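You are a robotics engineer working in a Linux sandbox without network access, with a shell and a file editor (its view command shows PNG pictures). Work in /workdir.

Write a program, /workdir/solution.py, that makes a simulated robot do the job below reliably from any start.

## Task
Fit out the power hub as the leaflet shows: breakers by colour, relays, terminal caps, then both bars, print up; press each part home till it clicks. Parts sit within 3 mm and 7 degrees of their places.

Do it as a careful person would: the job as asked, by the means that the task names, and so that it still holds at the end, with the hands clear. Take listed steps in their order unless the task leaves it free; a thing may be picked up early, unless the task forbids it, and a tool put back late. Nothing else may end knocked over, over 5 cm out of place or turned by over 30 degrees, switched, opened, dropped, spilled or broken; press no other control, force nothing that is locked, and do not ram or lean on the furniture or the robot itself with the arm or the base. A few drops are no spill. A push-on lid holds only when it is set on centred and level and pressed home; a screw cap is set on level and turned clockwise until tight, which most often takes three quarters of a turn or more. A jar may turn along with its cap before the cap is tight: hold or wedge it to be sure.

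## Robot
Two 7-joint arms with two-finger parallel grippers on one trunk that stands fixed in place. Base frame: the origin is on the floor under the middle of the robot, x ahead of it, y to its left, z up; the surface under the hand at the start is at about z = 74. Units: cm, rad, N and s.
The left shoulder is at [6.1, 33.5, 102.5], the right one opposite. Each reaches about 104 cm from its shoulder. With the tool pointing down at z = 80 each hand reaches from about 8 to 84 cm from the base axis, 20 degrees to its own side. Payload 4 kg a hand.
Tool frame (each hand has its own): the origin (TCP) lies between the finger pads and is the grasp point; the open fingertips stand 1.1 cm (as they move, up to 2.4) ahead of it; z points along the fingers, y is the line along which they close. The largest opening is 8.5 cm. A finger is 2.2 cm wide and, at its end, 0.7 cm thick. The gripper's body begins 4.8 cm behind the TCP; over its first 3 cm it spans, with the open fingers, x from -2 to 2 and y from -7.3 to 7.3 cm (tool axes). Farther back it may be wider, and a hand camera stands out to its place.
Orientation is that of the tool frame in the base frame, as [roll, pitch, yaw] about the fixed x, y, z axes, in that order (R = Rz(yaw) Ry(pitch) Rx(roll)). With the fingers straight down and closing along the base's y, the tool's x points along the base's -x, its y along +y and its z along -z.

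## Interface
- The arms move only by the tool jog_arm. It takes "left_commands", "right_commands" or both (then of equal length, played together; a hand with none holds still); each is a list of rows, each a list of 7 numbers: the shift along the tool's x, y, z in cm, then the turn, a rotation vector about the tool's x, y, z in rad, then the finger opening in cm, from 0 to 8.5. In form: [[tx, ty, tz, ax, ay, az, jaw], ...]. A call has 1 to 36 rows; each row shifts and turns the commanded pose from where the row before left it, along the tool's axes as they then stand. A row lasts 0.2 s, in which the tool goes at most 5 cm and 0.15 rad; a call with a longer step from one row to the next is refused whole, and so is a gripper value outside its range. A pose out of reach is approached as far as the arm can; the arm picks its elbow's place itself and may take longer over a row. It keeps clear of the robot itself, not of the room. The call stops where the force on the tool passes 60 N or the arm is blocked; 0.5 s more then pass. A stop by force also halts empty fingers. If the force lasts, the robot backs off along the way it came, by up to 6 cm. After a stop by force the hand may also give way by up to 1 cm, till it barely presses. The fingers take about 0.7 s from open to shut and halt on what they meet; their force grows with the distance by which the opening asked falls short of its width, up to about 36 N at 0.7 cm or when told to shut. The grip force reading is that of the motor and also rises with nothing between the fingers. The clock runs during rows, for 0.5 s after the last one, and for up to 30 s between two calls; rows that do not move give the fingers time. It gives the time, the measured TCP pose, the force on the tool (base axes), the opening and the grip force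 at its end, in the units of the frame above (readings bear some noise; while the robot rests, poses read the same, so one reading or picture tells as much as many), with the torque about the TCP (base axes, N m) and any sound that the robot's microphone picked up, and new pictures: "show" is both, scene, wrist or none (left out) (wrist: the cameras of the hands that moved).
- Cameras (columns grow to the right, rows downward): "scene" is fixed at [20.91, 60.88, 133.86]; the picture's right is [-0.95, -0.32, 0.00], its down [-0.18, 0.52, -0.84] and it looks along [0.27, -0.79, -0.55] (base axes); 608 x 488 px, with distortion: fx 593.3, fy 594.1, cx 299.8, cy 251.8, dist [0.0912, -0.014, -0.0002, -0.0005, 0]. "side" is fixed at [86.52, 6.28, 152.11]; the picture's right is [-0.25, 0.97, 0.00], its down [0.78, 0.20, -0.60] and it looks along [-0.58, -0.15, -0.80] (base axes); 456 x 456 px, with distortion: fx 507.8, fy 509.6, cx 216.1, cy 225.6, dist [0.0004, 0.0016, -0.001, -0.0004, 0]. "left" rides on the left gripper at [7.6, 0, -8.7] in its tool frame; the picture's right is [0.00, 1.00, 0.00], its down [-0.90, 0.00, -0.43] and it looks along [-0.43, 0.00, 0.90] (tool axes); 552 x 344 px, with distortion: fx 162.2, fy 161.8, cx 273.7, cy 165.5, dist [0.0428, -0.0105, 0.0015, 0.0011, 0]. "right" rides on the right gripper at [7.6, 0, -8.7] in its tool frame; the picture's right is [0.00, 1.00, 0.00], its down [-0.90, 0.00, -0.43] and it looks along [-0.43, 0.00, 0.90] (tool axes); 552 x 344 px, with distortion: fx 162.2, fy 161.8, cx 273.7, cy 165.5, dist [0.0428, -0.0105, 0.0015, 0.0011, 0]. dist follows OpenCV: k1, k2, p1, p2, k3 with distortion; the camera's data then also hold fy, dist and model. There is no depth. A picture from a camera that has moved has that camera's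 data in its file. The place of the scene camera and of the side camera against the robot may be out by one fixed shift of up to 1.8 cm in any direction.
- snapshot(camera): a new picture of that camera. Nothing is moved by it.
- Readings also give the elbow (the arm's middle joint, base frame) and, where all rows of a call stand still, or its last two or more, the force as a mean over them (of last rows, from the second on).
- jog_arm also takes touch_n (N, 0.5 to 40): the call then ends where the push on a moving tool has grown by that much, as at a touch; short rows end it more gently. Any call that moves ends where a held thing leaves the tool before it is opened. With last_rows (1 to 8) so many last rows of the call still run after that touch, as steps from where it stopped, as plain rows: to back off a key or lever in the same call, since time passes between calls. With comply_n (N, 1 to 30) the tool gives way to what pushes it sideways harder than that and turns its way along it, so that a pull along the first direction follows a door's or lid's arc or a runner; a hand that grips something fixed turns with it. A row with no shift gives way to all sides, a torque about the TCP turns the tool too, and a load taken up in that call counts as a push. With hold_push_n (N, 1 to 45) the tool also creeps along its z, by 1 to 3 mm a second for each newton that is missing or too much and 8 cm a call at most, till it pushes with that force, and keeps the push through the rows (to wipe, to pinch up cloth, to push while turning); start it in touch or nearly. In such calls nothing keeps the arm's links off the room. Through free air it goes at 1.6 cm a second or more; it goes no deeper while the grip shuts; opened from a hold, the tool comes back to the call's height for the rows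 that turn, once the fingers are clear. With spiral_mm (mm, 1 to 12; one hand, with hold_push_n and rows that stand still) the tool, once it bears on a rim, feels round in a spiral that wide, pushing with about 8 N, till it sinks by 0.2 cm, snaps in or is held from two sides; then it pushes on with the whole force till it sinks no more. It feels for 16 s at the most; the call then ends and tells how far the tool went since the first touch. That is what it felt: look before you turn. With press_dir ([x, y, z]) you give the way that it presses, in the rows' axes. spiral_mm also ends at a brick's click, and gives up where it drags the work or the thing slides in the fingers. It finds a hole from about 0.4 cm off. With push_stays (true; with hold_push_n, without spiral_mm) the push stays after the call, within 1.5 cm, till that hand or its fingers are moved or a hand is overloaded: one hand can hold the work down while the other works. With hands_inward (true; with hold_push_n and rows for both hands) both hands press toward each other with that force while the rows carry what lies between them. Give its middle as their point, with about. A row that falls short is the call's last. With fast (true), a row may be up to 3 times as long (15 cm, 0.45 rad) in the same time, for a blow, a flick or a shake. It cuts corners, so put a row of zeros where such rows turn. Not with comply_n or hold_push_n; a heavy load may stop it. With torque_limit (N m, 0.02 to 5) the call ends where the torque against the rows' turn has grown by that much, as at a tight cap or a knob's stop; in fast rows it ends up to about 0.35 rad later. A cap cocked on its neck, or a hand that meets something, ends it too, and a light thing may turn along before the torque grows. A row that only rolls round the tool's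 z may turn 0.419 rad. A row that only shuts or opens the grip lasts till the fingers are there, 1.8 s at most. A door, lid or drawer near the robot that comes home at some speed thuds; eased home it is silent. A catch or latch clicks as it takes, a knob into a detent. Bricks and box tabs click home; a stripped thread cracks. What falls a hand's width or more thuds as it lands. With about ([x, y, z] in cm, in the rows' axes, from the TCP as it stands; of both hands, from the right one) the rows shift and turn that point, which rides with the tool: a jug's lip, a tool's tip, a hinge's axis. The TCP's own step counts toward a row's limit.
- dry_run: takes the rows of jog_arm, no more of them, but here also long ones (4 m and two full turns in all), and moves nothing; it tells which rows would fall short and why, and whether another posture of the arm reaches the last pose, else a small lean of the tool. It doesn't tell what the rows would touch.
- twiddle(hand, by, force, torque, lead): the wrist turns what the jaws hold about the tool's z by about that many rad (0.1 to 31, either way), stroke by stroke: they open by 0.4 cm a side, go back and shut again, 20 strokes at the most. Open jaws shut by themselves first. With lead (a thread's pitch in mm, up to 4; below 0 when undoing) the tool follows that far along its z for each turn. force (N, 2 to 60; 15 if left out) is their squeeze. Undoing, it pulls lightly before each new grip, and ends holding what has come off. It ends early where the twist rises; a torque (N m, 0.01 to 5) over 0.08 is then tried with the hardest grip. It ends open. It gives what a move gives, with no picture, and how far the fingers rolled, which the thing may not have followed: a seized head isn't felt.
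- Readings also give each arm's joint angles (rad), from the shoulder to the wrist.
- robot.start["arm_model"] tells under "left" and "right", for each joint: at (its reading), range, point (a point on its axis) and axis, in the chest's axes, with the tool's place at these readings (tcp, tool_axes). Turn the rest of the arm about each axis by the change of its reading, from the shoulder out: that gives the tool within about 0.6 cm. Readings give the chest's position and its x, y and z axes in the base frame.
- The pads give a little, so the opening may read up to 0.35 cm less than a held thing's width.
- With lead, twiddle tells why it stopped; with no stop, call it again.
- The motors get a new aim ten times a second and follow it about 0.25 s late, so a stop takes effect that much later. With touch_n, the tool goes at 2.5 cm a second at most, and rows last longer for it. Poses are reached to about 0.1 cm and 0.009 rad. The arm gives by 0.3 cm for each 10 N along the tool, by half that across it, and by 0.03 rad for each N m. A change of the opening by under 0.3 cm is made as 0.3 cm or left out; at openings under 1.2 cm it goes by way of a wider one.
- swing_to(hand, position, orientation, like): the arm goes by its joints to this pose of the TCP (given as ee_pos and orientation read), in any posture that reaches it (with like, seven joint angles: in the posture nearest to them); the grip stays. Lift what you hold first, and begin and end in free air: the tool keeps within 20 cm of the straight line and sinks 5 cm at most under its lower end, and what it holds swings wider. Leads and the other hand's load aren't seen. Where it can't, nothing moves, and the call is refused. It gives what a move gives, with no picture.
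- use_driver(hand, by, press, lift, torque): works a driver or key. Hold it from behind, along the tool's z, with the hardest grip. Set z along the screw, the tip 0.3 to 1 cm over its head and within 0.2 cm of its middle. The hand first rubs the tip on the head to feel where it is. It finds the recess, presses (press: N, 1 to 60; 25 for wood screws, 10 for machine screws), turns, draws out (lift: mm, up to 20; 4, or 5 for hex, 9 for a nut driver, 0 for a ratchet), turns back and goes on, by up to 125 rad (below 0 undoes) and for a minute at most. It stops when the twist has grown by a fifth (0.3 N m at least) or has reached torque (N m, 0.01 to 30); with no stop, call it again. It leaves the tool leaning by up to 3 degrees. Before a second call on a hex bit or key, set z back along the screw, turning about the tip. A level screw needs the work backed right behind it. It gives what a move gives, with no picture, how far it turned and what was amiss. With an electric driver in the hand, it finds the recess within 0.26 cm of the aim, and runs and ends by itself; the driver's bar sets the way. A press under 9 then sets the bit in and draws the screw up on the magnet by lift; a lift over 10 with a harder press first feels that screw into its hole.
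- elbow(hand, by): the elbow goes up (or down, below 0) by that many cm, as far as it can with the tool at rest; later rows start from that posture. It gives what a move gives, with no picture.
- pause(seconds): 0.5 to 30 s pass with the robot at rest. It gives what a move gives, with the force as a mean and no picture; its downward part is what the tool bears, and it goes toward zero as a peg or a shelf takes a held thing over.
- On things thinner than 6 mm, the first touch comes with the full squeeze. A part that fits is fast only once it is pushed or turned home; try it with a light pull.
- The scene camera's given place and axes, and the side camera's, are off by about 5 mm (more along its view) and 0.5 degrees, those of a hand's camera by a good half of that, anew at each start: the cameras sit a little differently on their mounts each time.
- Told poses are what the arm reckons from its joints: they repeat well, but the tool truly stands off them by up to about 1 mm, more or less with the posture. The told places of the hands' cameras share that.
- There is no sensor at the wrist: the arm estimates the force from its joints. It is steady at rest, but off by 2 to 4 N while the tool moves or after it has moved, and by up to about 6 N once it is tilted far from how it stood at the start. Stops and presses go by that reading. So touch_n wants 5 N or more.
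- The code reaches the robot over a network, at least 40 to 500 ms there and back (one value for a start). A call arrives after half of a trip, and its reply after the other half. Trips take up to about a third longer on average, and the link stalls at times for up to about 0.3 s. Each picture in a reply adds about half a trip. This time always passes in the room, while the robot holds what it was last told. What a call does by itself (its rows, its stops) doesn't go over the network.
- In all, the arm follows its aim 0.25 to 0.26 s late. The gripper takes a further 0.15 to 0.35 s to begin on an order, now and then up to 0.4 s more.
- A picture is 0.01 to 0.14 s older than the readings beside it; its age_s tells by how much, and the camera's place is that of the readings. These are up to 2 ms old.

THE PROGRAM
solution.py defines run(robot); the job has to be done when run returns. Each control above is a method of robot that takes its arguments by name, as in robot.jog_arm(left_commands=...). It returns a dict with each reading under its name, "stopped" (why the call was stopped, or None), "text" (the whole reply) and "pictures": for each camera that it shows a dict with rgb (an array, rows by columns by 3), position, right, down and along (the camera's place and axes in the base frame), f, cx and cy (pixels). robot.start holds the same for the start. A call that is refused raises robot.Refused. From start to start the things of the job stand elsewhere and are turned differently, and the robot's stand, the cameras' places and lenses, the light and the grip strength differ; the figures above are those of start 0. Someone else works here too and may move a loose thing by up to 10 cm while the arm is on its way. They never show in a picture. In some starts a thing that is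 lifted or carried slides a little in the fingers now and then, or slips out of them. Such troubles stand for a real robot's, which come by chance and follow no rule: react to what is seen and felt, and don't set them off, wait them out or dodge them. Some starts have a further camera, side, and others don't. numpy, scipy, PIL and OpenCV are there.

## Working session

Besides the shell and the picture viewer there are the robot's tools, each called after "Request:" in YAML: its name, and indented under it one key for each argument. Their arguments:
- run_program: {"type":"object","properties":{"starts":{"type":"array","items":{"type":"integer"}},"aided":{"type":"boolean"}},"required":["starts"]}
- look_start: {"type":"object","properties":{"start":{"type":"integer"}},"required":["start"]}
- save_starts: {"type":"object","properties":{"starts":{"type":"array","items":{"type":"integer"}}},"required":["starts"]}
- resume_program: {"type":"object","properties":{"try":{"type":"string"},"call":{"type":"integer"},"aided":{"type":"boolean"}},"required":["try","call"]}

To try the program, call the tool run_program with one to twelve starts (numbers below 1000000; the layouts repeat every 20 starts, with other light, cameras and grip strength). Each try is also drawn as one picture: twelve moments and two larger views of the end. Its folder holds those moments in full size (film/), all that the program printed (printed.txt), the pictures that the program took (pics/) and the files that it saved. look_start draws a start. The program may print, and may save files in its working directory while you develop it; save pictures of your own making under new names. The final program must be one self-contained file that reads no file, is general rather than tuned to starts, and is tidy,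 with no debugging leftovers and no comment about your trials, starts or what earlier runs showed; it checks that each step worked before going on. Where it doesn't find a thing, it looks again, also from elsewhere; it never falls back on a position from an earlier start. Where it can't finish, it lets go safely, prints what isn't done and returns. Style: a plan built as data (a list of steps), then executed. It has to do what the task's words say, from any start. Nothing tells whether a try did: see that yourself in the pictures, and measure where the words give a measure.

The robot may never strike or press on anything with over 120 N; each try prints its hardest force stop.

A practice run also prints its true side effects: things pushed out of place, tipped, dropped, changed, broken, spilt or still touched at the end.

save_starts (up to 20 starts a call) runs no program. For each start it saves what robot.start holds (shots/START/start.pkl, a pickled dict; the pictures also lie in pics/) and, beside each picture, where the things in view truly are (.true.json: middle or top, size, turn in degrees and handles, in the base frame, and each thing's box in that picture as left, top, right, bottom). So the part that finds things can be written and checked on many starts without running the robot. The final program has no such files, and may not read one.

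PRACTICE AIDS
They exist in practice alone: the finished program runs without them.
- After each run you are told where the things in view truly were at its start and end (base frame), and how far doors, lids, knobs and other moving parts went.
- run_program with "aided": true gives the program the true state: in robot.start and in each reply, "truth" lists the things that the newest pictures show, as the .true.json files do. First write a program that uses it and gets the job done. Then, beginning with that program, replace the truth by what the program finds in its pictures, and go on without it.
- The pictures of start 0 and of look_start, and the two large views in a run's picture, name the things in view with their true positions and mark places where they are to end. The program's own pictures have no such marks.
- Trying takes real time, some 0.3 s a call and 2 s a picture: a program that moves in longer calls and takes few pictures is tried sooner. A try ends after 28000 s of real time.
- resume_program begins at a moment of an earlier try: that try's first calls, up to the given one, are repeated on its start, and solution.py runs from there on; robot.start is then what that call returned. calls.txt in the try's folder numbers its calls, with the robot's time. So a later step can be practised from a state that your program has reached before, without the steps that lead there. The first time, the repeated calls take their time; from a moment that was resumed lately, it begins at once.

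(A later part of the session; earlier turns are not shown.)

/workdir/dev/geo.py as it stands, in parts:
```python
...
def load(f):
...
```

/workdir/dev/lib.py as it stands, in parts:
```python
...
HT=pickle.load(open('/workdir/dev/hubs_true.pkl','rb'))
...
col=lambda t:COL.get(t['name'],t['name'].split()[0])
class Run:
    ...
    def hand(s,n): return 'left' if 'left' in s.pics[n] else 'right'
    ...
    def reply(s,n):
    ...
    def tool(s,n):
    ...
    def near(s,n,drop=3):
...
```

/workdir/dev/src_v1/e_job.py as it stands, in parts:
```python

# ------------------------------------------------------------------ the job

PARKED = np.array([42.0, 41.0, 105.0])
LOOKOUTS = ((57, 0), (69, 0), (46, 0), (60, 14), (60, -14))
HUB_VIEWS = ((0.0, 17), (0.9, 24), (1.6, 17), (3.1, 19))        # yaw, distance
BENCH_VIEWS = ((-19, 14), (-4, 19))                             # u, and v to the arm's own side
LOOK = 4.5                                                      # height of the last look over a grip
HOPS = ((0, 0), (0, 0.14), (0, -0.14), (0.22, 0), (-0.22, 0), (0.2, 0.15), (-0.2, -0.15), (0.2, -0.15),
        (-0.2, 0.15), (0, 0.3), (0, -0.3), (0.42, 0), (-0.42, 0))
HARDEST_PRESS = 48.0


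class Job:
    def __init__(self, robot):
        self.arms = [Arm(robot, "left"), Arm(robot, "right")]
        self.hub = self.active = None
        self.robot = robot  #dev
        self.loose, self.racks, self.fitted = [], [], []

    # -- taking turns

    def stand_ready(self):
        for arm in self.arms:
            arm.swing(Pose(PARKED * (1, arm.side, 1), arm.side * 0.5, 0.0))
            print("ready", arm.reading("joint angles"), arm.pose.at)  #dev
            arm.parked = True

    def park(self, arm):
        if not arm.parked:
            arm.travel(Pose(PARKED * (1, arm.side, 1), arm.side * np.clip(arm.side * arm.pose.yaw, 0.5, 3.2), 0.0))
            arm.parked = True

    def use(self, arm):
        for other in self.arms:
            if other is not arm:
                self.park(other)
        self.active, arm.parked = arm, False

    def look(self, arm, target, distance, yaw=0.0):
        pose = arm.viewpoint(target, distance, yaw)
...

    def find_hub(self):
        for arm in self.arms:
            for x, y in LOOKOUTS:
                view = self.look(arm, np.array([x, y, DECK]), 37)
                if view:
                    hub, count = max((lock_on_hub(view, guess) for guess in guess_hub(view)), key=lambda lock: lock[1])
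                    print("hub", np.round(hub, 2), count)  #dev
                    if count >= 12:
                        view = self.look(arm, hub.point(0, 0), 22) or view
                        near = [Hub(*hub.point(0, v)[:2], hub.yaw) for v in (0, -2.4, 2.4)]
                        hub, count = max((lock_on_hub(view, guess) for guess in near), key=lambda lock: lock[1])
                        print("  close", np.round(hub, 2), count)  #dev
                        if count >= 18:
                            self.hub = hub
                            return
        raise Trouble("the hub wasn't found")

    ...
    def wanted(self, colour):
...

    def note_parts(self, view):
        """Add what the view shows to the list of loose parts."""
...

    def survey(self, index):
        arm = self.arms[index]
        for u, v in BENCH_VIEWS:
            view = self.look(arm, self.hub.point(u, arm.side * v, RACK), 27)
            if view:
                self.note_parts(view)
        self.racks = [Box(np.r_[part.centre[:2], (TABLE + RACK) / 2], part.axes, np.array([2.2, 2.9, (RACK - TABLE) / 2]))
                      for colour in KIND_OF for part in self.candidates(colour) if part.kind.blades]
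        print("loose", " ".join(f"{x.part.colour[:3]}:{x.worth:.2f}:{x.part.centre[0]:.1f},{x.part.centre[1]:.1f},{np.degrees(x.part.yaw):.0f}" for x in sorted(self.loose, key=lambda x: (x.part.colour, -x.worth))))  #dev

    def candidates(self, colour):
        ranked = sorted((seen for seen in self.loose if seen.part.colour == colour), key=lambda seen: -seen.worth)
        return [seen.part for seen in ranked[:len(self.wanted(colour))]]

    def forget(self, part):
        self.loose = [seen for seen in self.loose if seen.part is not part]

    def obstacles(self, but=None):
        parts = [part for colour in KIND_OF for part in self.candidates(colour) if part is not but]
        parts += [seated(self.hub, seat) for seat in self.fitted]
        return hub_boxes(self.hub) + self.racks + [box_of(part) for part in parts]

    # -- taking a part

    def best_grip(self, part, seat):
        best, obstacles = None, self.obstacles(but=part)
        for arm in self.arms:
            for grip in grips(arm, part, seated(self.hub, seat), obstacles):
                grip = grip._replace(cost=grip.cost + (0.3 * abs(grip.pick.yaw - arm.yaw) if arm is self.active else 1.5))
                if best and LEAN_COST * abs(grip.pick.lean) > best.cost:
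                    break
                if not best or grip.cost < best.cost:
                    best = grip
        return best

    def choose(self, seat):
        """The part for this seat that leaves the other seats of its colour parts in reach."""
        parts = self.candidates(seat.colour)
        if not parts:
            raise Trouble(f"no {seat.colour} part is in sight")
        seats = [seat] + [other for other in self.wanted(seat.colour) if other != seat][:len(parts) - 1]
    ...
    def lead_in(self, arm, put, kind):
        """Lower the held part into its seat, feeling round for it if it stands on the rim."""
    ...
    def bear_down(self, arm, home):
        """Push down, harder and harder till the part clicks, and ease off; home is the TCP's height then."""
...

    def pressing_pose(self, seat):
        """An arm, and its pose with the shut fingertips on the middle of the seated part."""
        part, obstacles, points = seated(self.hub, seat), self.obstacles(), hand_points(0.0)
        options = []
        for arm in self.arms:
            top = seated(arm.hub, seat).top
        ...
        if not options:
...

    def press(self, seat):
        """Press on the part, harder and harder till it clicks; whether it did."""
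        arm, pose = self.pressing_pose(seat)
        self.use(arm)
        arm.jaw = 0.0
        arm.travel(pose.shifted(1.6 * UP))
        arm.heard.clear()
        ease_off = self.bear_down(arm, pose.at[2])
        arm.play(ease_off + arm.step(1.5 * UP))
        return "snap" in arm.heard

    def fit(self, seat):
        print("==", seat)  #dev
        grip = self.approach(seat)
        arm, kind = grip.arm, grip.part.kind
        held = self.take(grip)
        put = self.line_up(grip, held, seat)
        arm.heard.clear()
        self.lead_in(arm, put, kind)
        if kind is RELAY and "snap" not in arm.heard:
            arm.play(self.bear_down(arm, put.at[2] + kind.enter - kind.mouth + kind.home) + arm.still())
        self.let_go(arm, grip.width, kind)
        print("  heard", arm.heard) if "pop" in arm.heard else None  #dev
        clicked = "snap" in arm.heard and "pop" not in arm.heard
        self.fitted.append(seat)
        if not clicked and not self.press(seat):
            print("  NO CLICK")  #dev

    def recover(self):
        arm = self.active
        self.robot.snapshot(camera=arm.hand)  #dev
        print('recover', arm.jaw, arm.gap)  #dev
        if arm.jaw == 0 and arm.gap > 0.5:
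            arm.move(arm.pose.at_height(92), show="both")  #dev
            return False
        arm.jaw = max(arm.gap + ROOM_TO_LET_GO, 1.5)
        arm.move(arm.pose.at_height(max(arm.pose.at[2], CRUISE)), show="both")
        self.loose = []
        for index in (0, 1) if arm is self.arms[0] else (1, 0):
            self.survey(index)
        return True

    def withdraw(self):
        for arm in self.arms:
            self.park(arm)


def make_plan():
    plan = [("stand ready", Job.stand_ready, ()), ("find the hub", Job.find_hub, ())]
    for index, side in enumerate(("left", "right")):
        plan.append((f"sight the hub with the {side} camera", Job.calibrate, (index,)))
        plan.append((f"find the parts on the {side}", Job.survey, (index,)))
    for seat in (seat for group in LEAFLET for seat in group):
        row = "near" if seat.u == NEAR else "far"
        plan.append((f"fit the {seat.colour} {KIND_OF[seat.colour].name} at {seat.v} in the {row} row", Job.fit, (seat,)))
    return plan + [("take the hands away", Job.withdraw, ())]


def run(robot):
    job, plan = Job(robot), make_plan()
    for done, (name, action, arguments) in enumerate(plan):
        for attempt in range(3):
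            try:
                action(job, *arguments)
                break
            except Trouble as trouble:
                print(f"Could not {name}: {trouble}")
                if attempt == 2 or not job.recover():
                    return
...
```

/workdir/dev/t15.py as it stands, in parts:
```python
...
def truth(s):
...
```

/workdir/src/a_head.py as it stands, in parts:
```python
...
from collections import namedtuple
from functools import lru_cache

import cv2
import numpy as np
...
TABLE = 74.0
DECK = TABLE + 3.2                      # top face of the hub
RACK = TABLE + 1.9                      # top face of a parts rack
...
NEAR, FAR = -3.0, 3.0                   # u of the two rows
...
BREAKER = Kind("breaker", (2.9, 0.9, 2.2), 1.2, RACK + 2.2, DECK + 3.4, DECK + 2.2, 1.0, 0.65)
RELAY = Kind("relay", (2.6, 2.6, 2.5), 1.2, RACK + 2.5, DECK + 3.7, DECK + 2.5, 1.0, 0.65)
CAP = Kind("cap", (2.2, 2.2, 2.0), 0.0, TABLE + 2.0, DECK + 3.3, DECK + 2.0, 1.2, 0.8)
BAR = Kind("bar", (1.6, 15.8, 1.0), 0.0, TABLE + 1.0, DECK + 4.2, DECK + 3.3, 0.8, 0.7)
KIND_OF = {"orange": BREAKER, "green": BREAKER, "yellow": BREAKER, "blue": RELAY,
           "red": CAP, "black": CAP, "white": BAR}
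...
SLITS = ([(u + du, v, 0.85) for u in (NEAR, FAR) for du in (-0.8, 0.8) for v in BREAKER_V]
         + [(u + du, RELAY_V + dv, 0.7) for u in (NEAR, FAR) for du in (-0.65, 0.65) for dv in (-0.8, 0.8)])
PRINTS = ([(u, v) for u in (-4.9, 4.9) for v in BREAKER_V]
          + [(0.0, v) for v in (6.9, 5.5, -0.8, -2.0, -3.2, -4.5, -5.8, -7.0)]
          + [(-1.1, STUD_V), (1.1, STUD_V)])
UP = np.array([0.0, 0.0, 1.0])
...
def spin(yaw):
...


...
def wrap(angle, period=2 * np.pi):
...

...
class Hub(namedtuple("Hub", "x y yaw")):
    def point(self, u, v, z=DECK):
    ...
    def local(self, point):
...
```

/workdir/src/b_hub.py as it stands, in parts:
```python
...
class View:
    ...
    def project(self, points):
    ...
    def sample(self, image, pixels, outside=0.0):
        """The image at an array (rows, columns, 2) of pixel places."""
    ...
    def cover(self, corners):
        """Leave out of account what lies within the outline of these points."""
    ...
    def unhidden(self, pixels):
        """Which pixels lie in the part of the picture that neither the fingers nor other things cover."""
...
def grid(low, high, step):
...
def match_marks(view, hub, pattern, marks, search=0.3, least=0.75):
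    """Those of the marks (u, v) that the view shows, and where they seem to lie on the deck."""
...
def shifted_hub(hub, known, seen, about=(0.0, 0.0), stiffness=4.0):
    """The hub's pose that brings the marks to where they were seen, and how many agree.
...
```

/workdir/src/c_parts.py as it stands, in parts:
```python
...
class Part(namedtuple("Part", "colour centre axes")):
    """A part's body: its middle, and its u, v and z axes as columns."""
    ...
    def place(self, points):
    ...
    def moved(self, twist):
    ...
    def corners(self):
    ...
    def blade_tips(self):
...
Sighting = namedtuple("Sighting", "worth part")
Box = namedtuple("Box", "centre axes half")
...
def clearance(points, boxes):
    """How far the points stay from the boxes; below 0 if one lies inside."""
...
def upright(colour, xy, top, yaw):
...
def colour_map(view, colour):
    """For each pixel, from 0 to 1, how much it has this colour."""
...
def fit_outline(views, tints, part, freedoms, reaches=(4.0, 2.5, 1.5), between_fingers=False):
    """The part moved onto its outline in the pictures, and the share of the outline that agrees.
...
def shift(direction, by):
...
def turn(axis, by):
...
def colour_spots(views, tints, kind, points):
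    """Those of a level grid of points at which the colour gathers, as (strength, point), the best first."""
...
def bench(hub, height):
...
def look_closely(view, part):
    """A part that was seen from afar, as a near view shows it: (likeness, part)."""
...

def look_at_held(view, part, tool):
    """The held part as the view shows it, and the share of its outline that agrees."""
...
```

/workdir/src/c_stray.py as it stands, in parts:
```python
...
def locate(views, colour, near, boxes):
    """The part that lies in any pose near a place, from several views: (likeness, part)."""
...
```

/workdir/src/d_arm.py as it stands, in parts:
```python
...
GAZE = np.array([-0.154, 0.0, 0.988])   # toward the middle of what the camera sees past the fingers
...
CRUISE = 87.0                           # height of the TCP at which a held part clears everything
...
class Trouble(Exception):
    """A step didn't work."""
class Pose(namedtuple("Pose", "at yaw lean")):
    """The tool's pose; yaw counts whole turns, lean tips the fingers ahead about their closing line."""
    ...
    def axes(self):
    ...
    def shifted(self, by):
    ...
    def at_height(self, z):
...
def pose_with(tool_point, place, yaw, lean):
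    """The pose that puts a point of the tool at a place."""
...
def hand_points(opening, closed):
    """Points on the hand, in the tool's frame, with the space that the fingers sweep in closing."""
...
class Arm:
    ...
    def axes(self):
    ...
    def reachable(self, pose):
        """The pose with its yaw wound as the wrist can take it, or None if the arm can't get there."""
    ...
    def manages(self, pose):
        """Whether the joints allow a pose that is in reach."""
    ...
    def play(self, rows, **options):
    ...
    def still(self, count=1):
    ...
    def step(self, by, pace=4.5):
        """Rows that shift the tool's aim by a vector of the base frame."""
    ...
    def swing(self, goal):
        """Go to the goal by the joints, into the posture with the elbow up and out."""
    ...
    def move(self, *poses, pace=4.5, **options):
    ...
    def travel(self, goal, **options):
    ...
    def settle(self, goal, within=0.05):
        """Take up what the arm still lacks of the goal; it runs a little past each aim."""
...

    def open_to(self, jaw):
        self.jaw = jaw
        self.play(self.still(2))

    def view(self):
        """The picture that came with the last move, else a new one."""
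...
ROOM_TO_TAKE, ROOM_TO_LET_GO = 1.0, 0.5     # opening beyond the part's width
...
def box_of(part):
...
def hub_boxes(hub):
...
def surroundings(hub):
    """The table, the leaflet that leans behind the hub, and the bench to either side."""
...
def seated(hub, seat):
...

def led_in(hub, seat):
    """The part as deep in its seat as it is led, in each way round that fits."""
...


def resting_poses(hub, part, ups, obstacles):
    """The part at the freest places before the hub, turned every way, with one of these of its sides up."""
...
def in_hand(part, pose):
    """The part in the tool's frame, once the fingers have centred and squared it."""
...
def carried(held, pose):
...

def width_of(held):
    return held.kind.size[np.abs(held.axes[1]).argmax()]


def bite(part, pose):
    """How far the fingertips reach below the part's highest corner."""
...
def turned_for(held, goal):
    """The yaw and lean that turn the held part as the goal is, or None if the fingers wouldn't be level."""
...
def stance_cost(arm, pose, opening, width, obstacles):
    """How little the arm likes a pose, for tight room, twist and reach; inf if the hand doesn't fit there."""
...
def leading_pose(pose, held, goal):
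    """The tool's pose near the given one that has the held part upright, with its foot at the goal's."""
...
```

```bash
cd /workdir; python3 - <<'E'
s=open('src/c_parts.py').read()
a=s.index('def look_at_held')
s=s[:a]+'''def look_at_gripped(view, part, tool):
    """A part between the fingers that have just shut on it, as the view shows it."""
    x, y, z = tool.T
    freedoms = (shift(x, 0.12), shift(y, 0.03), shift(z, 0.015), turn(y, 0.01 if part.stands else 0.05), turn(UP, 0.005))
    return fit_outline([view], [colour_map(view, part.colour)], part, freedoms, (3.0, 2.0, 1.5), between_fingers=True)


def look_at_carried(view, part, tool):
    """A held part that may have slid down between the fingers, and the share of its outline that agrees."""
    x, y, _ = tool.T
    tint = colour_map(view, part.colour)
    freedoms = (shift(UP, 0.15), shift(x, 0.03), shift(y, 0.03), turn(y, 0.015), turn(UP, 0.005))
    fits = [fit_outline([view], [tint], part.moved(shift(UP, -slid)), freedoms, (2.5, 2.0, 1.5), between_fingers=True)
            for slid in (0.0, 0.3, 0.6)]
    return max(fits, key=lambda fit: fit[1] - 0.1 * abs(fit[0].centre[2] - part.centre[2]))


def rack_of(parts):
    """The rack in which most of these parts stand in a row, or None."""
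    places = np.array([part.centre[:2] for part in parts])
    row = []
    for a, b in combinations(places, 2):
        across = np.abs((places - a) @ ((b - a)[::-1] * (1, -1))) / (np.linalg.norm(b - a) + 1e-9)
        row = max(row, places[across < 0.45], key=len)
    if len(row) < 3:
        return None
    along = np.linalg.svd(row - row.mean(0))[2][0]
    reach = (row - row.mean(0)) @ along
    middle = row.mean(0) + along * (reach.max() + reach.min()) / 2
    return Box(np.r_[middle, (TABLE + RACK) / 2], spin(np.arctan2(-along[0], along[1])),
               np.array([2.3, np.ptp(reach) / 2 + 3.0, (RACK - TABLE) / 2]))


def squared_in_rack(part, racks):
    """A part that stands in one of the racks, with the rack's yaw, which is known more exactly."""
    for rack in reversed(racks):
        off = wrap(np.arctan2(rack.axes[1, 0], rack.axes[0, 0]) - part.yaw, np.pi)
        if part.kind.blades and abs(off) < 0.1 and clearance(part.place(part.blade_tips()), [rack]) < 0:
            return part.moved(turn(UP, off))
    return part


def rack_came_along(before, after, part, lift):
    """Whether the rack round a part has risen with the hand between the two views."""
    u, v = grid((-3.0, -5.5), (3.0, 5.5), 0.1)
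    points = part.place(np.dstack([u, v, np.full(u.shape, RACK - part.centre[2])]))
    for view, by in ((before, 0.0), (after, lift)):
        view.cover(part.place(np.r_[part.corners(), part.blade_tips()]) + by)
    pixels = [view.project(at) for view, at in ((before, points), (after, points), (after, points + lift))]
    seen = before.unhidden(pixels[0]) & after.unhidden(pixels[1]) & after.unhidden(pixels[2])
    was, stayed, rose = (view.sample(cv2.GaussianBlur(view.rgb, (0, 0), 1.0), at)[seen] + 10
                         for view, at in zip((before, after, after), pixels))
    rack_came_along.log = int(seen.sum()), np.log(rose / was).std().round(3), np.log(stayed / was).std().round(3)  #dev
    return seen.sum() > 300 and np.log(rose / was).std() < 0.8 * np.log(stayed / was).std()


def top_seen(view, part):
    """How much of the part's top has its colour in the view; 1 if it can't be seen."""
    half = np.array(part.kind.size) / 2
    u, v = grid(-0.6 * half[:2], 0.6 * half[:2], 0.1)
    pixels = view.project(part.place(np.dstack([u, v, np.full(u.shape, half[2])])))
    seen = view.unhidden(pixels)
    return float(view.sample(colour_map(view, part.colour), pixels)[seen].mean()) if seen.mean() > 0.5 else 1.0
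'''
open('src/c_parts.py','w').write(s)
s=open('src/a_head.py').read()
s=s.replace('from functools import lru_cache\n','from functools import lru_cache\nfrom itertools import combinations\n')
open('src/a_head.py','w').write(s)

s=open('src/e_job.py').read()
keep=lambda a,b: s[s.index('    def '+a+'('):s.index('    def '+b+'(')]
new='''

# ------------------------------------------------------------------ the job

PARKED = np.array([42.0, 41.0, 105.0])
LOOKOUTS = ((57, 0), (69, 0), (46, 0), (60, 14), (60, -14))     # x, y
HUB_VIEWS = ((0.0, 17), (0.9, 24), (1.6, 17), (3.1, 19))        # yaw, distance
BENCH_VIEWS = ((-19, 14), (-4, 19))                             # u, and v to the arm's own side
SEARCH_VIEWS = ((-16, 0), (0, 0), (-19, 18), (-19, -18), (-3, 20), (-3, -20), (8, 9), (8, -9), (-10, 34), (-10, -34))
CLOSE_GAZES = ((-0.38, 0, 1), (-0.12, 0.75, 1), (0.18, 0, 1), (-0.12, -0.75, 1))
LOOK = 4.5                                                      # height of the last look over a grip
HOPS = ((0, 0), (0, 0.14), (0, -0.14), (0.22, 0), (-0.22, 0), (0.2, 0.15), (-0.2, -0.15), (0.2, -0.15),
        (-0.2, 0.15), (0, 0.3), (0, -0.3), (0.42, 0), (-0.42, 0))
HARDEST_PRESS = 48.0
CERTAIN = 9.0                                                   # worth of a part seen from several sides
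ATTEMPTS = 7


class Job:
    def __init__(self, robot):
        self.robot, self.arms = robot, [Arm(robot, "left"), Arm(robot, "right")]
        self.hub = self.active = None
        self.loose, self.racks, self.fitted = [], [], []
        self.held = None            # the part in the active hand, in the tool's frame
        self.disturbed = None       # the part that has been touched and isn't home yet, as last known
        self.surveyed = False       # whether the bench has been looked over anew for this seat

    # -- taking turns

    def stand_ready(self):
        for arm in self.arms:
            ready = Pose(PARKED * (1, arm.side, 1), arm.side * 0.5, 0.0)
            try:
                arm.swing(ready)
            except self.robot.Refused:
                arm.travel(ready)
            arm.parked = True

'''+keep('park','look')+'''    def withdraw(self):
        for arm in self.arms:
            self.park(arm)

    def viewpoint(self, arm, target, distance, yaw=0.0, gaze=GAZE):
        return arm.viewpoint(target, distance, yaw, gaze, surroundings(self.hub) if self.hub else [])

    def view_from(self, arm, pose):
        self.use(arm)
        arm.travel(pose, show="wrist")
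        return arm.view()

    def look(self, arm, target, distance, yaw=0.0):
        pose = self.viewpoint(arm, target, distance, yaw)
        return pose and self.view_from(arm, pose)

    def arms_for(self, target):
        """The arms, the handier one for this place first."""
        return sorted(self.arms, key=lambda arm: -arm.side * target[1] - 8 * (arm is self.active))

    def look_with_either(self, target, distance):
        return next(filter(None, (self.look(arm, target, distance) for arm in self.arms_for(target))), None)

    # -- getting to know the bench

'''+keep('find_hub','survey')+'''    def survey(self, index):
        arm = self.arms[index]
        for u, v in BENCH_VIEWS:
            view = self.look(arm, self.hub.point(u, arm.side * v, RACK), 27)
            if view:
                self.note_parts(view)
        racked = [part for colour in KIND_OF for part in self.candidates(colour)
                  if part.kind.blades and arm.side * self.hub.local(part.centre)[1] > 0]
        self.racks += filter(None, [rack_of(racked)])
        print("loose", " ".join(f"{x.part.colour[:3]}:{x.worth:.2f}:{x.part.centre[0]:.1f},{x.part.centre[1]:.1f},{np.degrees(x.part.yaw):.0f}" for x in sorted(self.loose, key=lambda x: (x.part.colour, -x.worth))))  #dev
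        print("racks", [(r.centre.round(1), np.degrees(np.arctan2(r.axes[1, 0], r.axes[0, 0])).round(1), r.half[1].round(1)) for r in self.racks])  #dev

    def candidates(self, colour):
        ranked = sorted((seen for seen in self.loose if seen.part.colour == colour), key=lambda seen: -seen.worth)
        return [seen.part for seen in ranked[:len(self.wanted(colour))]]

    def forget(self, part):
        self.loose = [seen for seen in self.loose
                      if seen.part.colour != part.colour or np.linalg.norm(seen.part.centre - part.centre) > 1.5]

    def known_parts(self):
        return [part for colour in KIND_OF for part in self.candidates(colour)] + [seated(self.hub, s) for s in self.fitted]

    def things(self, but=None):
        return hub_boxes(self.hub) + self.racks + [box_of(part) for part in self.known_parts() if part is not but]

    # -- looking for a part that isn't where it should be

    def cover_others(self, view, colour):
        """Leave out of the view the parts of a colour that are accounted for."""
        others = [seated(self.hub, seat) for seat in self.fitted if seat.colour == colour]
        for part in others + self.candidates(colour)[:len(self.wanted(colour)) - 1]:
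            view.cover(part.place(part.corners()))

    def inspect(self, colour, place):
        """Look at a place from several sides; the part that lies there, or None."""
        distance = CRUISE + 6.4 - place[2]
        options = [(arm, [*filter(None, (self.viewpoint(arm, place, distance, 0.0, gaze) for gaze in CLOSE_GAZES))])
                   for arm in self.arms_for(place)]
        arm, poses = max(options, key=lambda option: len(option[1]))
        views = [self.view_from(arm, pose) for pose in poses]
        for view in views:
            self.cover_others(view, colour)
        score, part = locate(views, colour, place, self.things()) if len(views) >= 2 else (0.0, None)
        print(f"  inspect {arm.hand} {len(views)} at {place.round(1)} score {score:.2f}", part and f"{part.place((0, 0, -part.kind.blades / 2)).round(2)} tilt {np.degrees(np.arccos(np.clip(part.axes[2, 2], -1, 1))):.0f} foot {part.foot:.2f}", [(t["centre"], t["tilt"]) for t in arm.reply.get("truth", []) if np.linalg.norm(t["centre"] - place) < 3])  #dev
        if score < 0.52 or not TABLE - 0.5 < part.foot < DECK + 4.5:
            return None
        self.forget(part)
        self.loose.append(Sighting(CERTAIN, part))
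        return part

    def search(self, colour, near):
        """Look for a part of this colour, first near a place and then farther off."""
        lookouts = sorted((self.hub.point(u, v, RACK) for u, v in SEARCH_VIEWS), key=lambda at: np.linalg.norm(at - near))
        tried = []
        for target in [np.r_[near[:2], RACK]] + lookouts:
            view = self.look_with_either(target, 27)
            if not view:
                continue
            self.cover_others(view, colour)
            spots = colour_spots([view], [colour_map(view, colour)], KIND_OF[colour], bench(self.hub, RACK + 0.4))
            spots = [(strength - 0.05 * np.linalg.norm(spot - target), spot) for strength, spot in spots
                     if np.linalg.norm(spot - target) < 24 and all(np.linalg.norm(spot - old) > 3 for old in tried)]
            print("  spots", target.round(0), [(round(float(a), 1), b[:2].round(1)) for a, b in sorted(spots, key=lambda spot: -spot[0])[:4]])  #dev
            for _, spot in sorted(spots, key=lambda spot: -spot[0])[:2]:
                tried.append(spot)
                if self.inspect(colour, spot):
                    return
        raise Trouble(f"the {colour} part can't be found")

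    # -- taking a part

    def grips(self, part, goals, but):
        obstacles = surroundings(self.hub) + self.things(but)
        return sorted((grip for arm in self.arms for grip in grips(arm, part, goals, obstacles)), key=lambda grip: grip.cost)

    def grip_for_seat(self, part, seat, but=None):
        """The best grip that takes the part straight to the seat, or None; only a breaker goes there lying."""
        if part.kind is not BREAKER and part.axes[2, 2] < 0.8:
            return None
        return next(iter(self.grips(part, led_in(self.hub, seat), but or part)), None)

    def grip_for_turning(self, part, seat):
        """The best grip that sets the part down on free table, to be taken to its seat from there."""
        ups = {BREAKER: ((0, 1, 0), (0, -1, 0), (1, 0, 0), (-1, 0, 0)), BAR: (UP,)}.get(
            part.kind, (UP, (0, 1, 0), (0, -1, 0), (1, 0, 0), (-1, 0, 0)))
        options = []
        for grip in self.grips(part, resting_poses(self.hub, part, ups, self.things(part)), part):
            if sum(cost < 60 for cost, _ in options) >= 5:
                break
            onward = self.grip_for_seat(grip.goal, seat, but=part)
            options.append((grip.cost + (onward.cost if onward else 80 - 20 * grip.goal.axes[2, 2]), grip))
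        if not options:
            raise Trouble(f"the {part.colour} part can't be gripped")
        return min(options, key=lambda option: option[0])[1]

    def choose(self, seat):
        """A part that has just been found again, else the one that leaves the other seats parts in reach."""
        parts = self.candidates(seat.colour)
        if not parts:
            raise Trouble(f"no {seat.colour} part is in sight")
        if any(seen.part is parts[0] and seen.worth == CERTAIN for seen in self.loose):
            return parts[0]
        seats = [seat] + [other for other in self.wanted(seat.colour) if other != seat][:len(parts) - 1]
        table = [[self.grip_for_seat(part, other) for part in parts] for other in seats]
        return parts[linear_sum_assignment([[grip.cost if grip else 99.0 for grip in row] for row in table])[1][0]]

    def plan_grip(self, part, seat):
        if not part.stands:
            self.withdraw()
        grip = self.grip_for_seat(part, seat)
        if not grip:
            self.withdraw()
        return grip or self.grip_for_turning(part, seat)

    def approach(self, part, seat):
        """The grip for the part; over one that stands upright the hand first stops to see how it does."""
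        grip = self.plan_grip(part, seat)
        for _ in range(4 * part.stands):
            arm, stance = grip.arm, grip.pick.shifted(LOOK * UP)
            arm.jaw = grip.opening
            score, part = look_closely(self.view_from(arm, stance), grip.part)
            print(f"  look {arm.hand} {score:.2f} moved {(part.centre - grip.part.centre).round(2)} {np.degrees(part.yaw - grip.part.yaw):.1f} at {part.centre.round(2)} yaw {np.degrees(part.yaw):.1f} rack {np.degrees(squared_in_rack(part, self.racks).yaw - part.yaw):.1f}")  #dev
            self.forget(grip.part)
            if score < 0.3:
                raise Trouble(f"the {seat.colour} part isn't where it was")
            part = squared_in_rack(part, self.racks)
            self.loose.append(Sighting(1 + score, part))
            grip = self.plan_grip(part, seat)
            if grip.arm is arm and np.linalg.norm((grip.pick.at - stance.at)[:2]) < 1.0 and (
                    abs(grip.pick.yaw - stance.yaw) < 0.2):
                break
        return grip

    def take(self, grip):
        arm, part = grip.arm, grip.part
        self.use(arm)
        arm.jaw = grip.opening
        arm.travel(grip.pick.shifted((bite(part, grip.pick) + 1.5) * UP))
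        self.forget(part)
        self.disturbed = part
        if arm.move(grip.pick, pace=0.6, touch_n=10):
            raise Trouble("the fingers met something on the way down")
        arm.settle(grip.pick, within=0.07)
        arm.jaw = 0.0
        arm.play(arm.still(2), show="wrist")
        held, low, before = in_hand(part, arm.pose), arm.pose, arm.view()
        print(f"  grip gap {arm.gap} off {(arm.pose.at - grip.pick.at).round(2)} F {arm.force} lean {grip.pick.lean:.2f}>{grip.put.lean:.2f} yaw {grip.pick.yaw:.2f}>{grip.put.yaw:.2f} cost {grip.cost:.1f}")  #dev
        if abs(arm.gap - width_of(held)) > 0.3:
            raise Trouble(f"the fingers closed to {arm.gap} cm instead of {width_of(held)}")
        part, agreeing = look_at_gripped(before, carried(held, low), low.axes)
        self.held = relative(part, low) if agreeing > 0.4 else held
        print(f"  gripped {agreeing:.2f} {(relative(part, low).centre - held.centre).round(2)} turn {Rotation.from_matrix(relative(part, low).axes @ held.axes.T).as_rotvec().round(3)}")  #dev
        racked = part.stands and part.kind.blades and clearance(part.place(part.blade_tips()), self.racks) < 0
        if arm.move(low.shifted(2.0 * UP), pace=0.7, show="wrist" if racked else "none"):
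            raise Trouble("the part didn't come up")
        if racked and rack_came_along(before, arm.view(), part, arm.pose.at - low.at):
            print("  rack", rack_came_along.log)  #dev
            arm.move(low, pace=0.4)
            self.let_go()
            self.disturbed, self.surveyed = None, False
            raise Trouble("the rack came up with the part")
        print("  rack", rack_came_along.log) if racked else None  #dev
        if abs(arm.gap - width_of(held)) > 0.13:
            raise Trouble("the part is held askew")

    def carry(self, goal, **options):
        arm = self.active
        arm.travel(goal, **options)
        if arm.gap < width_of(self.held) - 0.3:
            raise Trouble("the part has slipped out of the fingers")

    def let_go(self):
        arm = self.active
        self.disturbed, self.held = carried(self.held, arm.pose), None
        arm.jaw = arm.gap + ROOM_TO_LET_GO
        arm.play(arm.still(2) + arm.step((bite(self.disturbed, arm.pose) + 0.8) * UP, pace=0.6))

    def set_down(self, pose):
        """Lower the held part onto the table under the pose, and let go."""
        pose = pose.shifted((TABLE + 0.05 - carried(self.held, pose).foot) * UP)
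        self.carry(pose.shifted(2.0 * UP))
        self.active.move(pose, pace=0.4, touch_n=7)
        self.let_go()

    def put_aside(self):
        """Set the held part down, as it hangs, on free table."""
        arm, part = self.active, carried(self.held, self.active.pose)
        options = []
        for goal in resting_poses(self.hub, part, [part.axes[2]], self.things()):
            turned = turned_for(self.held, goal)
            pose = turned and arm.reachable(pose_with(self.held.centre, goal.centre, *turned))
            if pose:
                cost = stance_cost(arm, pose, arm.gap + ROOM_TO_LET_GO, 0.0, self.things() + surroundings(self.hub)[1:])
                options.append((cost + 0.3 * abs(pose.yaw - arm.yaw), pose))
        poses = (pose for cost, pose in sorted(options, key=lambda option: option[0]) if cost < np.inf and arm.manages(pose))
        pose = next(poses, None)
        if pose is None:
            raise Trouble("there is no room to set the part down")
        self.set_down(pose)

    # -- putting it in

    def line_up(self, grip, seat):
        """Carry the part over its seat; the pose that leads it in, from how both are seen there."""
        arm = grip.arm
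        self.carry(grip.put.shifted((grip.part.kind.enter + 1.2) * UP), show="wrist")
        view, here = arm.view(), arm.pose
        part, agreeing = look_at_carried(view, carried(self.held, here), here.axes)
        known, seen = match_marks(view, arm.hub, arm.deck_pattern, SLITS + PRINTS)
        hub, count = shifted_hub(arm.hub, known, seen, (seat.u, seat.v)) if len(known) >= 4 else (arm.hub, 0)
        print(f"  held {agreeing:.2f} shift {(relative(part, here).centre - self.held.centre).round(2)} turn {Rotation.from_matrix(relative(part, here).axes @ self.held.axes.T).as_rotvec().round(3)} marks {count}/{len(known)} {(hub.point(seat.u, seat.v) - arm.hub.point(seat.u, seat.v))[:2].round(2)} {hub.yaw - arm.hub.yaw:.3f}")  #dev
        if agreeing > 0.3:
            self.held = relative(part, here)
        return leading_pose(here, self.held, led_in(hub if count >= 4 else arm.hub, seat)[0])

'''+keep('lead_in','let_go')+keep('pressing_pose','press').replace('self.obstacles(), hand_points(0.0)','surroundings(self.hub) + self.things(), hand_points(0.0, 0.0)')+'''    def press(self, seat):
        """Press the part home: till it clicks, or bears the hardest press at the right height."""
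        arm, pose = self.pressing_pose(seat)
        self.use(arm)
        arm.jaw = 0.0
        arm.travel(pose.shifted(1.6 * UP))
        arm.heard.clear()
        ease_off = self.bear_down(arm, pose.at[2])
        proud, force = arm.pose.at[2] - pose.at[2], arm.force[2]
        arm.play(ease_off + arm.step(1.5 * UP))
        if "snap" not in arm.heard and (abs(proud) > 0.25 or force < HARDEST_PRESS - 8):
            raise Trouble("the part didn't click home")

    def insert(self, grip, seat):
        """Lead the held part into its seat and let go; whether it has clicked home already."""
        arm, kind = grip.arm, grip.part.kind
        put = self.line_up(grip, seat)
        arm.heard.clear()
        self.lead_in(arm, put, kind)
        if kind is RELAY and "snap" not in arm.heard:
            arm.play(self.bear_down(arm, put.at[2] + kind.enter - kind.mouth + kind.home) + arm.still())
        self.let_go()
        print("  heard", arm.heard) if "pop" in arm.heard else None  #dev
        if "pop" in arm.heard:
            for other in self.fitted:
                if np.hypot(other.u - seat.u, other.v - seat.v) < 6.1 and BAR not in (kind, KIND_OF[other.colour]):
                    self.press(other)
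            return False
        return "snap" in arm.heard

    def fit(self, seat):
        print("==", seat)  #dev
        part, clicked = self.choose(seat), False
        for _ in range(5):
            if in_seat(part, seated(self.hub, seat)):
                self.forget(part)
                self.disturbed = part
                break
            grip = self.approach(part, seat)
            self.take(grip)
            if in_seat(grip.goal, seated(self.hub, seat)):
                clicked = self.insert(grip, seat)
                break
            self.set_down(grip.put)
            part = self.inspect(seat.colour, self.disturbed.centre)
            if not part:
                raise Trouble("the part didn't stay where it was set down")
            self.disturbed = None
        else:
            raise Trouble("the part couldn't be turned upright")
        if not clicked:
            self.press(seat)
        self.fitted.append(seat)
        self.disturbed, self.surveyed = None, False

    def check(self, seats):
        """See that each of the seats holds its part, and fit it anew if one doesn't."""
        view = self.look_with_either(self.hub.point(0, np.mean([seat.v for seat in seats])), 20)
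        for seat in seats:
            print("  check", seat, round(top_seen(view, seated(self.hub, seat)), 2))  #dev
            if seat in self.fitted and view and top_seen(view, seated(self.hub, seat)) < 0.25:
                self.fitted.remove(seat)
                self.disturbed = seated(self.hub, seat)
                raise Trouble(f"the {seat.colour} part isn't in its seat")
        for seat in seats:
            if seat not in self.fitted:
                self.fit(seat)

    # -- when a step has gone wrong

    def free_hand(self):
        """Leave the hand empty and clear of everything."""
        arm = self.active
        if self.held and arm.jaw == 0 and arm.gap > width_of(self.held) - 0.3:
            self.put_aside()
        elif self.held:
            self.disturbed, self.held = carried(self.held, arm.pose), None
        elif arm.jaw == 0 and arm.gap > 0.3:
            arm.jaw = arm.gap + ROOM_TO_LET_GO
            arm.play(arm.still(2))
        arm.move(arm.pose.at_height(max(arm.pose.at[2], CRUISE)), pace=2.0)

    def recover(self, seat):
        """Free the hand and find the part for the seat anew."""
        if self.active:
            self.free_hand()
        if self.disturbed:
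            self.search(self.disturbed.colour, self.disturbed.centre)
            self.disturbed = None
        elif seat and self.surveyed:
            self.search(seat.colour, self.active.pose.at)
        elif seat:
            self.loose, self.surveyed = [], True
            for index in (0, 1) if self.active is self.arms[0] else (1, 0):
                self.survey(index)

    def give_up(self):
        for action in (self.free_hand, self.free_hand, self.withdraw) if self.active else ():
            try:
                action()
            except (Trouble, self.robot.Refused) as trouble:
                print(f"While clearing the hands: {trouble}")


Step = namedtuple("Step", "name action arguments")


def make_plan():
    plan = [Step("stand ready", Job.stand_ready, ()), Step("find the hub", Job.find_hub, ())]
    for index, side in enumerate(("left", "right")):
        plan.append(Step(f"sight the hub with the {side} camera", Job.calibrate, (index,)))
        plan.append(Step(f"find the parts on the {side}", Job.survey, (index,)))
    for seats in LEAFLET:
        kind = KIND_OF[seats[0].colour].name
        for seat in seats:
            row = "near" if seat.u == NEAR else "far"
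            plan.append(Step(f"fit the {seat.colour} {kind} at {seat.v} cm in the {row} row", Job.fit, (seat,)))
        plan.append(Step(f"check the {kind}s", Job.check, (seats,)))
    return plan + [Step("take the hands away", Job.withdraw, ())]


def carry_out(job, step):
    """Try a step, setting things right after each failure; whether it got done."""
    for attempt in range(ATTEMPTS):
        try:
            if attempt:
                job.recover(step.arguments[0] if step.action is Job.fit else None)
            step.action(job, *step.arguments)
            return True
        except (Trouble, job.robot.Refused) as trouble:
            print(f"Could not yet {step.name}: {trouble}")
    return False


def run(robot):
    job, plan = Job(robot), make_plan()
    while plan and carry_out(job, plan[0]):
        plan.pop(0)
    if plan:
        job.give_up()
        print("Not done: " + "; ".join(step.name for step in plan))
    else:
        print("The hub is fitted out.")
'''
open('src/e_job.py','w').write(new)
s=open('src/d_arm.py').read()
s=s.replace('''def width_of(held):''','''def relative(part, pose):
    return Part(part.colour, (part.centre - pose.at) @ pose.axes, pose.axes.T @ part.axes)


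def width_of(held):''')
s=s.replace('''def led_in(''','''def in_seat(part, home):
    """Whether the part stands in the seat's slits, home or on its way there."""
    square = part.kind is CAP or abs(wrap(part.yaw - home.yaw, np.pi)) < 0.1
    off = part.centre - home.centre
    return square and part.stands and np.abs(off[:2]).max() < 0.35 and -0.3 < off[2] < part.kind.mouth - part.kind.home - 0.2


def led_in(''')
s=s.replace('''    def open_to(self, jaw):
        self.jaw = jaw
        self.play(self.still(2))

''','')
open('src/d_arm.py','w').write(s)
E
cd dev; cat > t16.py <<'E'
# offline planner test from the true layouts
from t15 import *
import io,contextlib
class Fake:
    Refused=KeyError
    def __init__(s,n): s.start=pickle.load(open(f'/workdir/shots/{n}/start.pkl','rb')); s.dry=0
    def dry_run(s,**k):
        s.dry+=1; rows=list(k.values())[0]; assert len(rows)<=36,len(rows); return {'text':'ok'}
def setup(n):
    job=Job(Fake(n)); job.hub=Hub(*HT[n],0.); job.withdraw=lambda:None
    for a in job.arms:
        a.hub=job.hub; a.parked=True; a.yaw=a.side*.5
        p=Pose(PARKED*(1,a.side,1),a.yaw,0.); a.reply={a.hand+'_ee_pos':p.at,a.hand+'_orientation':Rotation.from_matrix(p.axes).as_euler('xyz')}
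    seen=[]
    for t in truth(n):
        c=col(t); p=upright(c,t['centre'],KIND_OF[c].rest,np.radians(t['yaw'])+np.pi/2)
        job.loose.append(Sighting(1,p))
    for side in (1,-1): job.racks.append(rack_of([x.part for x in job.loose if x.part.kind.blades and side*job.hub.local(x.part.centre)[1]>0]))
    return job
if __name__=='__main__':
  for n in map(int,sys.argv[1:]):
    job=setup(n); out=[]; t0=time.time()
    for seat in (s for g in LEAFLET for s in g):
        part=job.choose(seat); g=job.grip_for_seat(part,seat)
        if g is None: out.append('NONE')
        else:
            out.append(f"{g.arm.hand[0]}{g.cost:.0f}"+(f"/{g.pick.lean:.2f}" if g.pick.lean else '')+('E' if part.kind is BREAKER and g.opening>3 else ''))
            for a in job.arms: a.parked=a is not g.arm
            g.arm.yaw=g.put.yaw; job.active=g.arm
        try: job.pressing_pose(seat)
        except Trouble: out.append('NOPRESS')
        job.forget(part); job.fitted.append(seat)
    print(n,' '.join(out),f'{time.time()-t0:.0f}s',flush=True)
E
(python3 t16.py 0 1 2 3 4 5 6 7 8 9 & python3 t16.py 10 11 12 13 14 15 16 17 18 19; wait)
```

```text
10 l7 l3 l3 r4 r5 l7 l3 r4 r3 r5 l2 r2 l4 r4 r6 r6 21s
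0 l7 l3 l4 r4 r5 l7 l3 r4 r3 r5 l2 r2 r2 r2 r6 r6 22s
11 l6 l3 l3 r4 r5 l6 l3 r4 r3 r5 r1 l4/-0.10 l1 l3 l6 l6 21s
1 l6 l3 l3 r4 r5 l6 l3 r4 r3 r5 r1 l2 l2 l2 l6 l6 22s
12 l7 l3 l4 r4 r5 l7 l3 r4 r3 r5 r0 l2 l2 l1 l6 r7 21s
2 l7 l3 l4 r4 r5 l7 l3 r4 r3 r5 r0 l2 l1 r4 r6 r6 23s
13 l7 l3 l4 r4 r5 l7 l3 r4 r3 r5 r2 l2 l1 r5/0.15 r6 r6 22s
3 l7/0.10 l3 l3 r4 r5 l6 l3 r4 r3 r5 r1 l2 l2 l2 l6 l6 22s
14 l7 l3 l4 r4 r5 r5 r4 r3 r3 r7 r0 l2 l2 r3 r6 r6 22s
4 l8/-0.20 l3 l3 r4 r6 l6 l3 l4 r4 r6 r1 l2 l2 l3 l6 l6 22s
15 l6 l3 l3 r4 r5 l6 l3 r4 r3 r5 l2 r3 l3 l2 l6 l6 25s
5 l7 l3 l4 r4 r5 l7 l3 r4 r3 r5 r2 l4/-0.15 l2 l3 l7 l7 21s
16 l8/0.20 l6/0.25 r4 r3 r6 l10/0.35 l9/-0.40 r6/0.15 r7/-0.15 r6/0.10 r8/0.25 l5/-0.20 l6/-0.25 l3/-0.05 r10/-0.40 r6 19s
6 l6 l3 l3 r4 r5 l6 l3 r4 r3 r5 l2 r2 l3 l3 l6/-0.05 l6 22s
17 l7/0.05 l5/0.10 l6/0.15 r4 r5 l8/0.20 r6 r3 r3 r5 r4/-0.20 l2 l3/-0.10 r3 r6 r6 20s
7 l7 l3 l4 r4 r5 l7/0.05 l5/0.10 r4 r3 r5 l2 r2 r2/-0.05 r2 r6 r6 21s
18 l7 l3 l4 r4 r5 l7/0.05 l5/0.10 r4 r3 r5 l2 r4/-0.10 r3/-0.05 r2 r6 r6 21s
8 l6 l3 l4/0.05 r4 r5 l7/0.10 l5/0.15 r5/0.05 r3 r5 l2/-0.05 r3/-0.05 l4 l3 r8/-0.10 r6 20s
19 l6 l3 l3 r4 r5 l6 l3 r4 r3 r5 l2 r3 l3 l2 l6 l6 19s
9 l6 l3 l3 r4 r5 l6 l3 r4 r3 r5 l2 r3 l3 l2 l11/-0.10 l6 21s
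```

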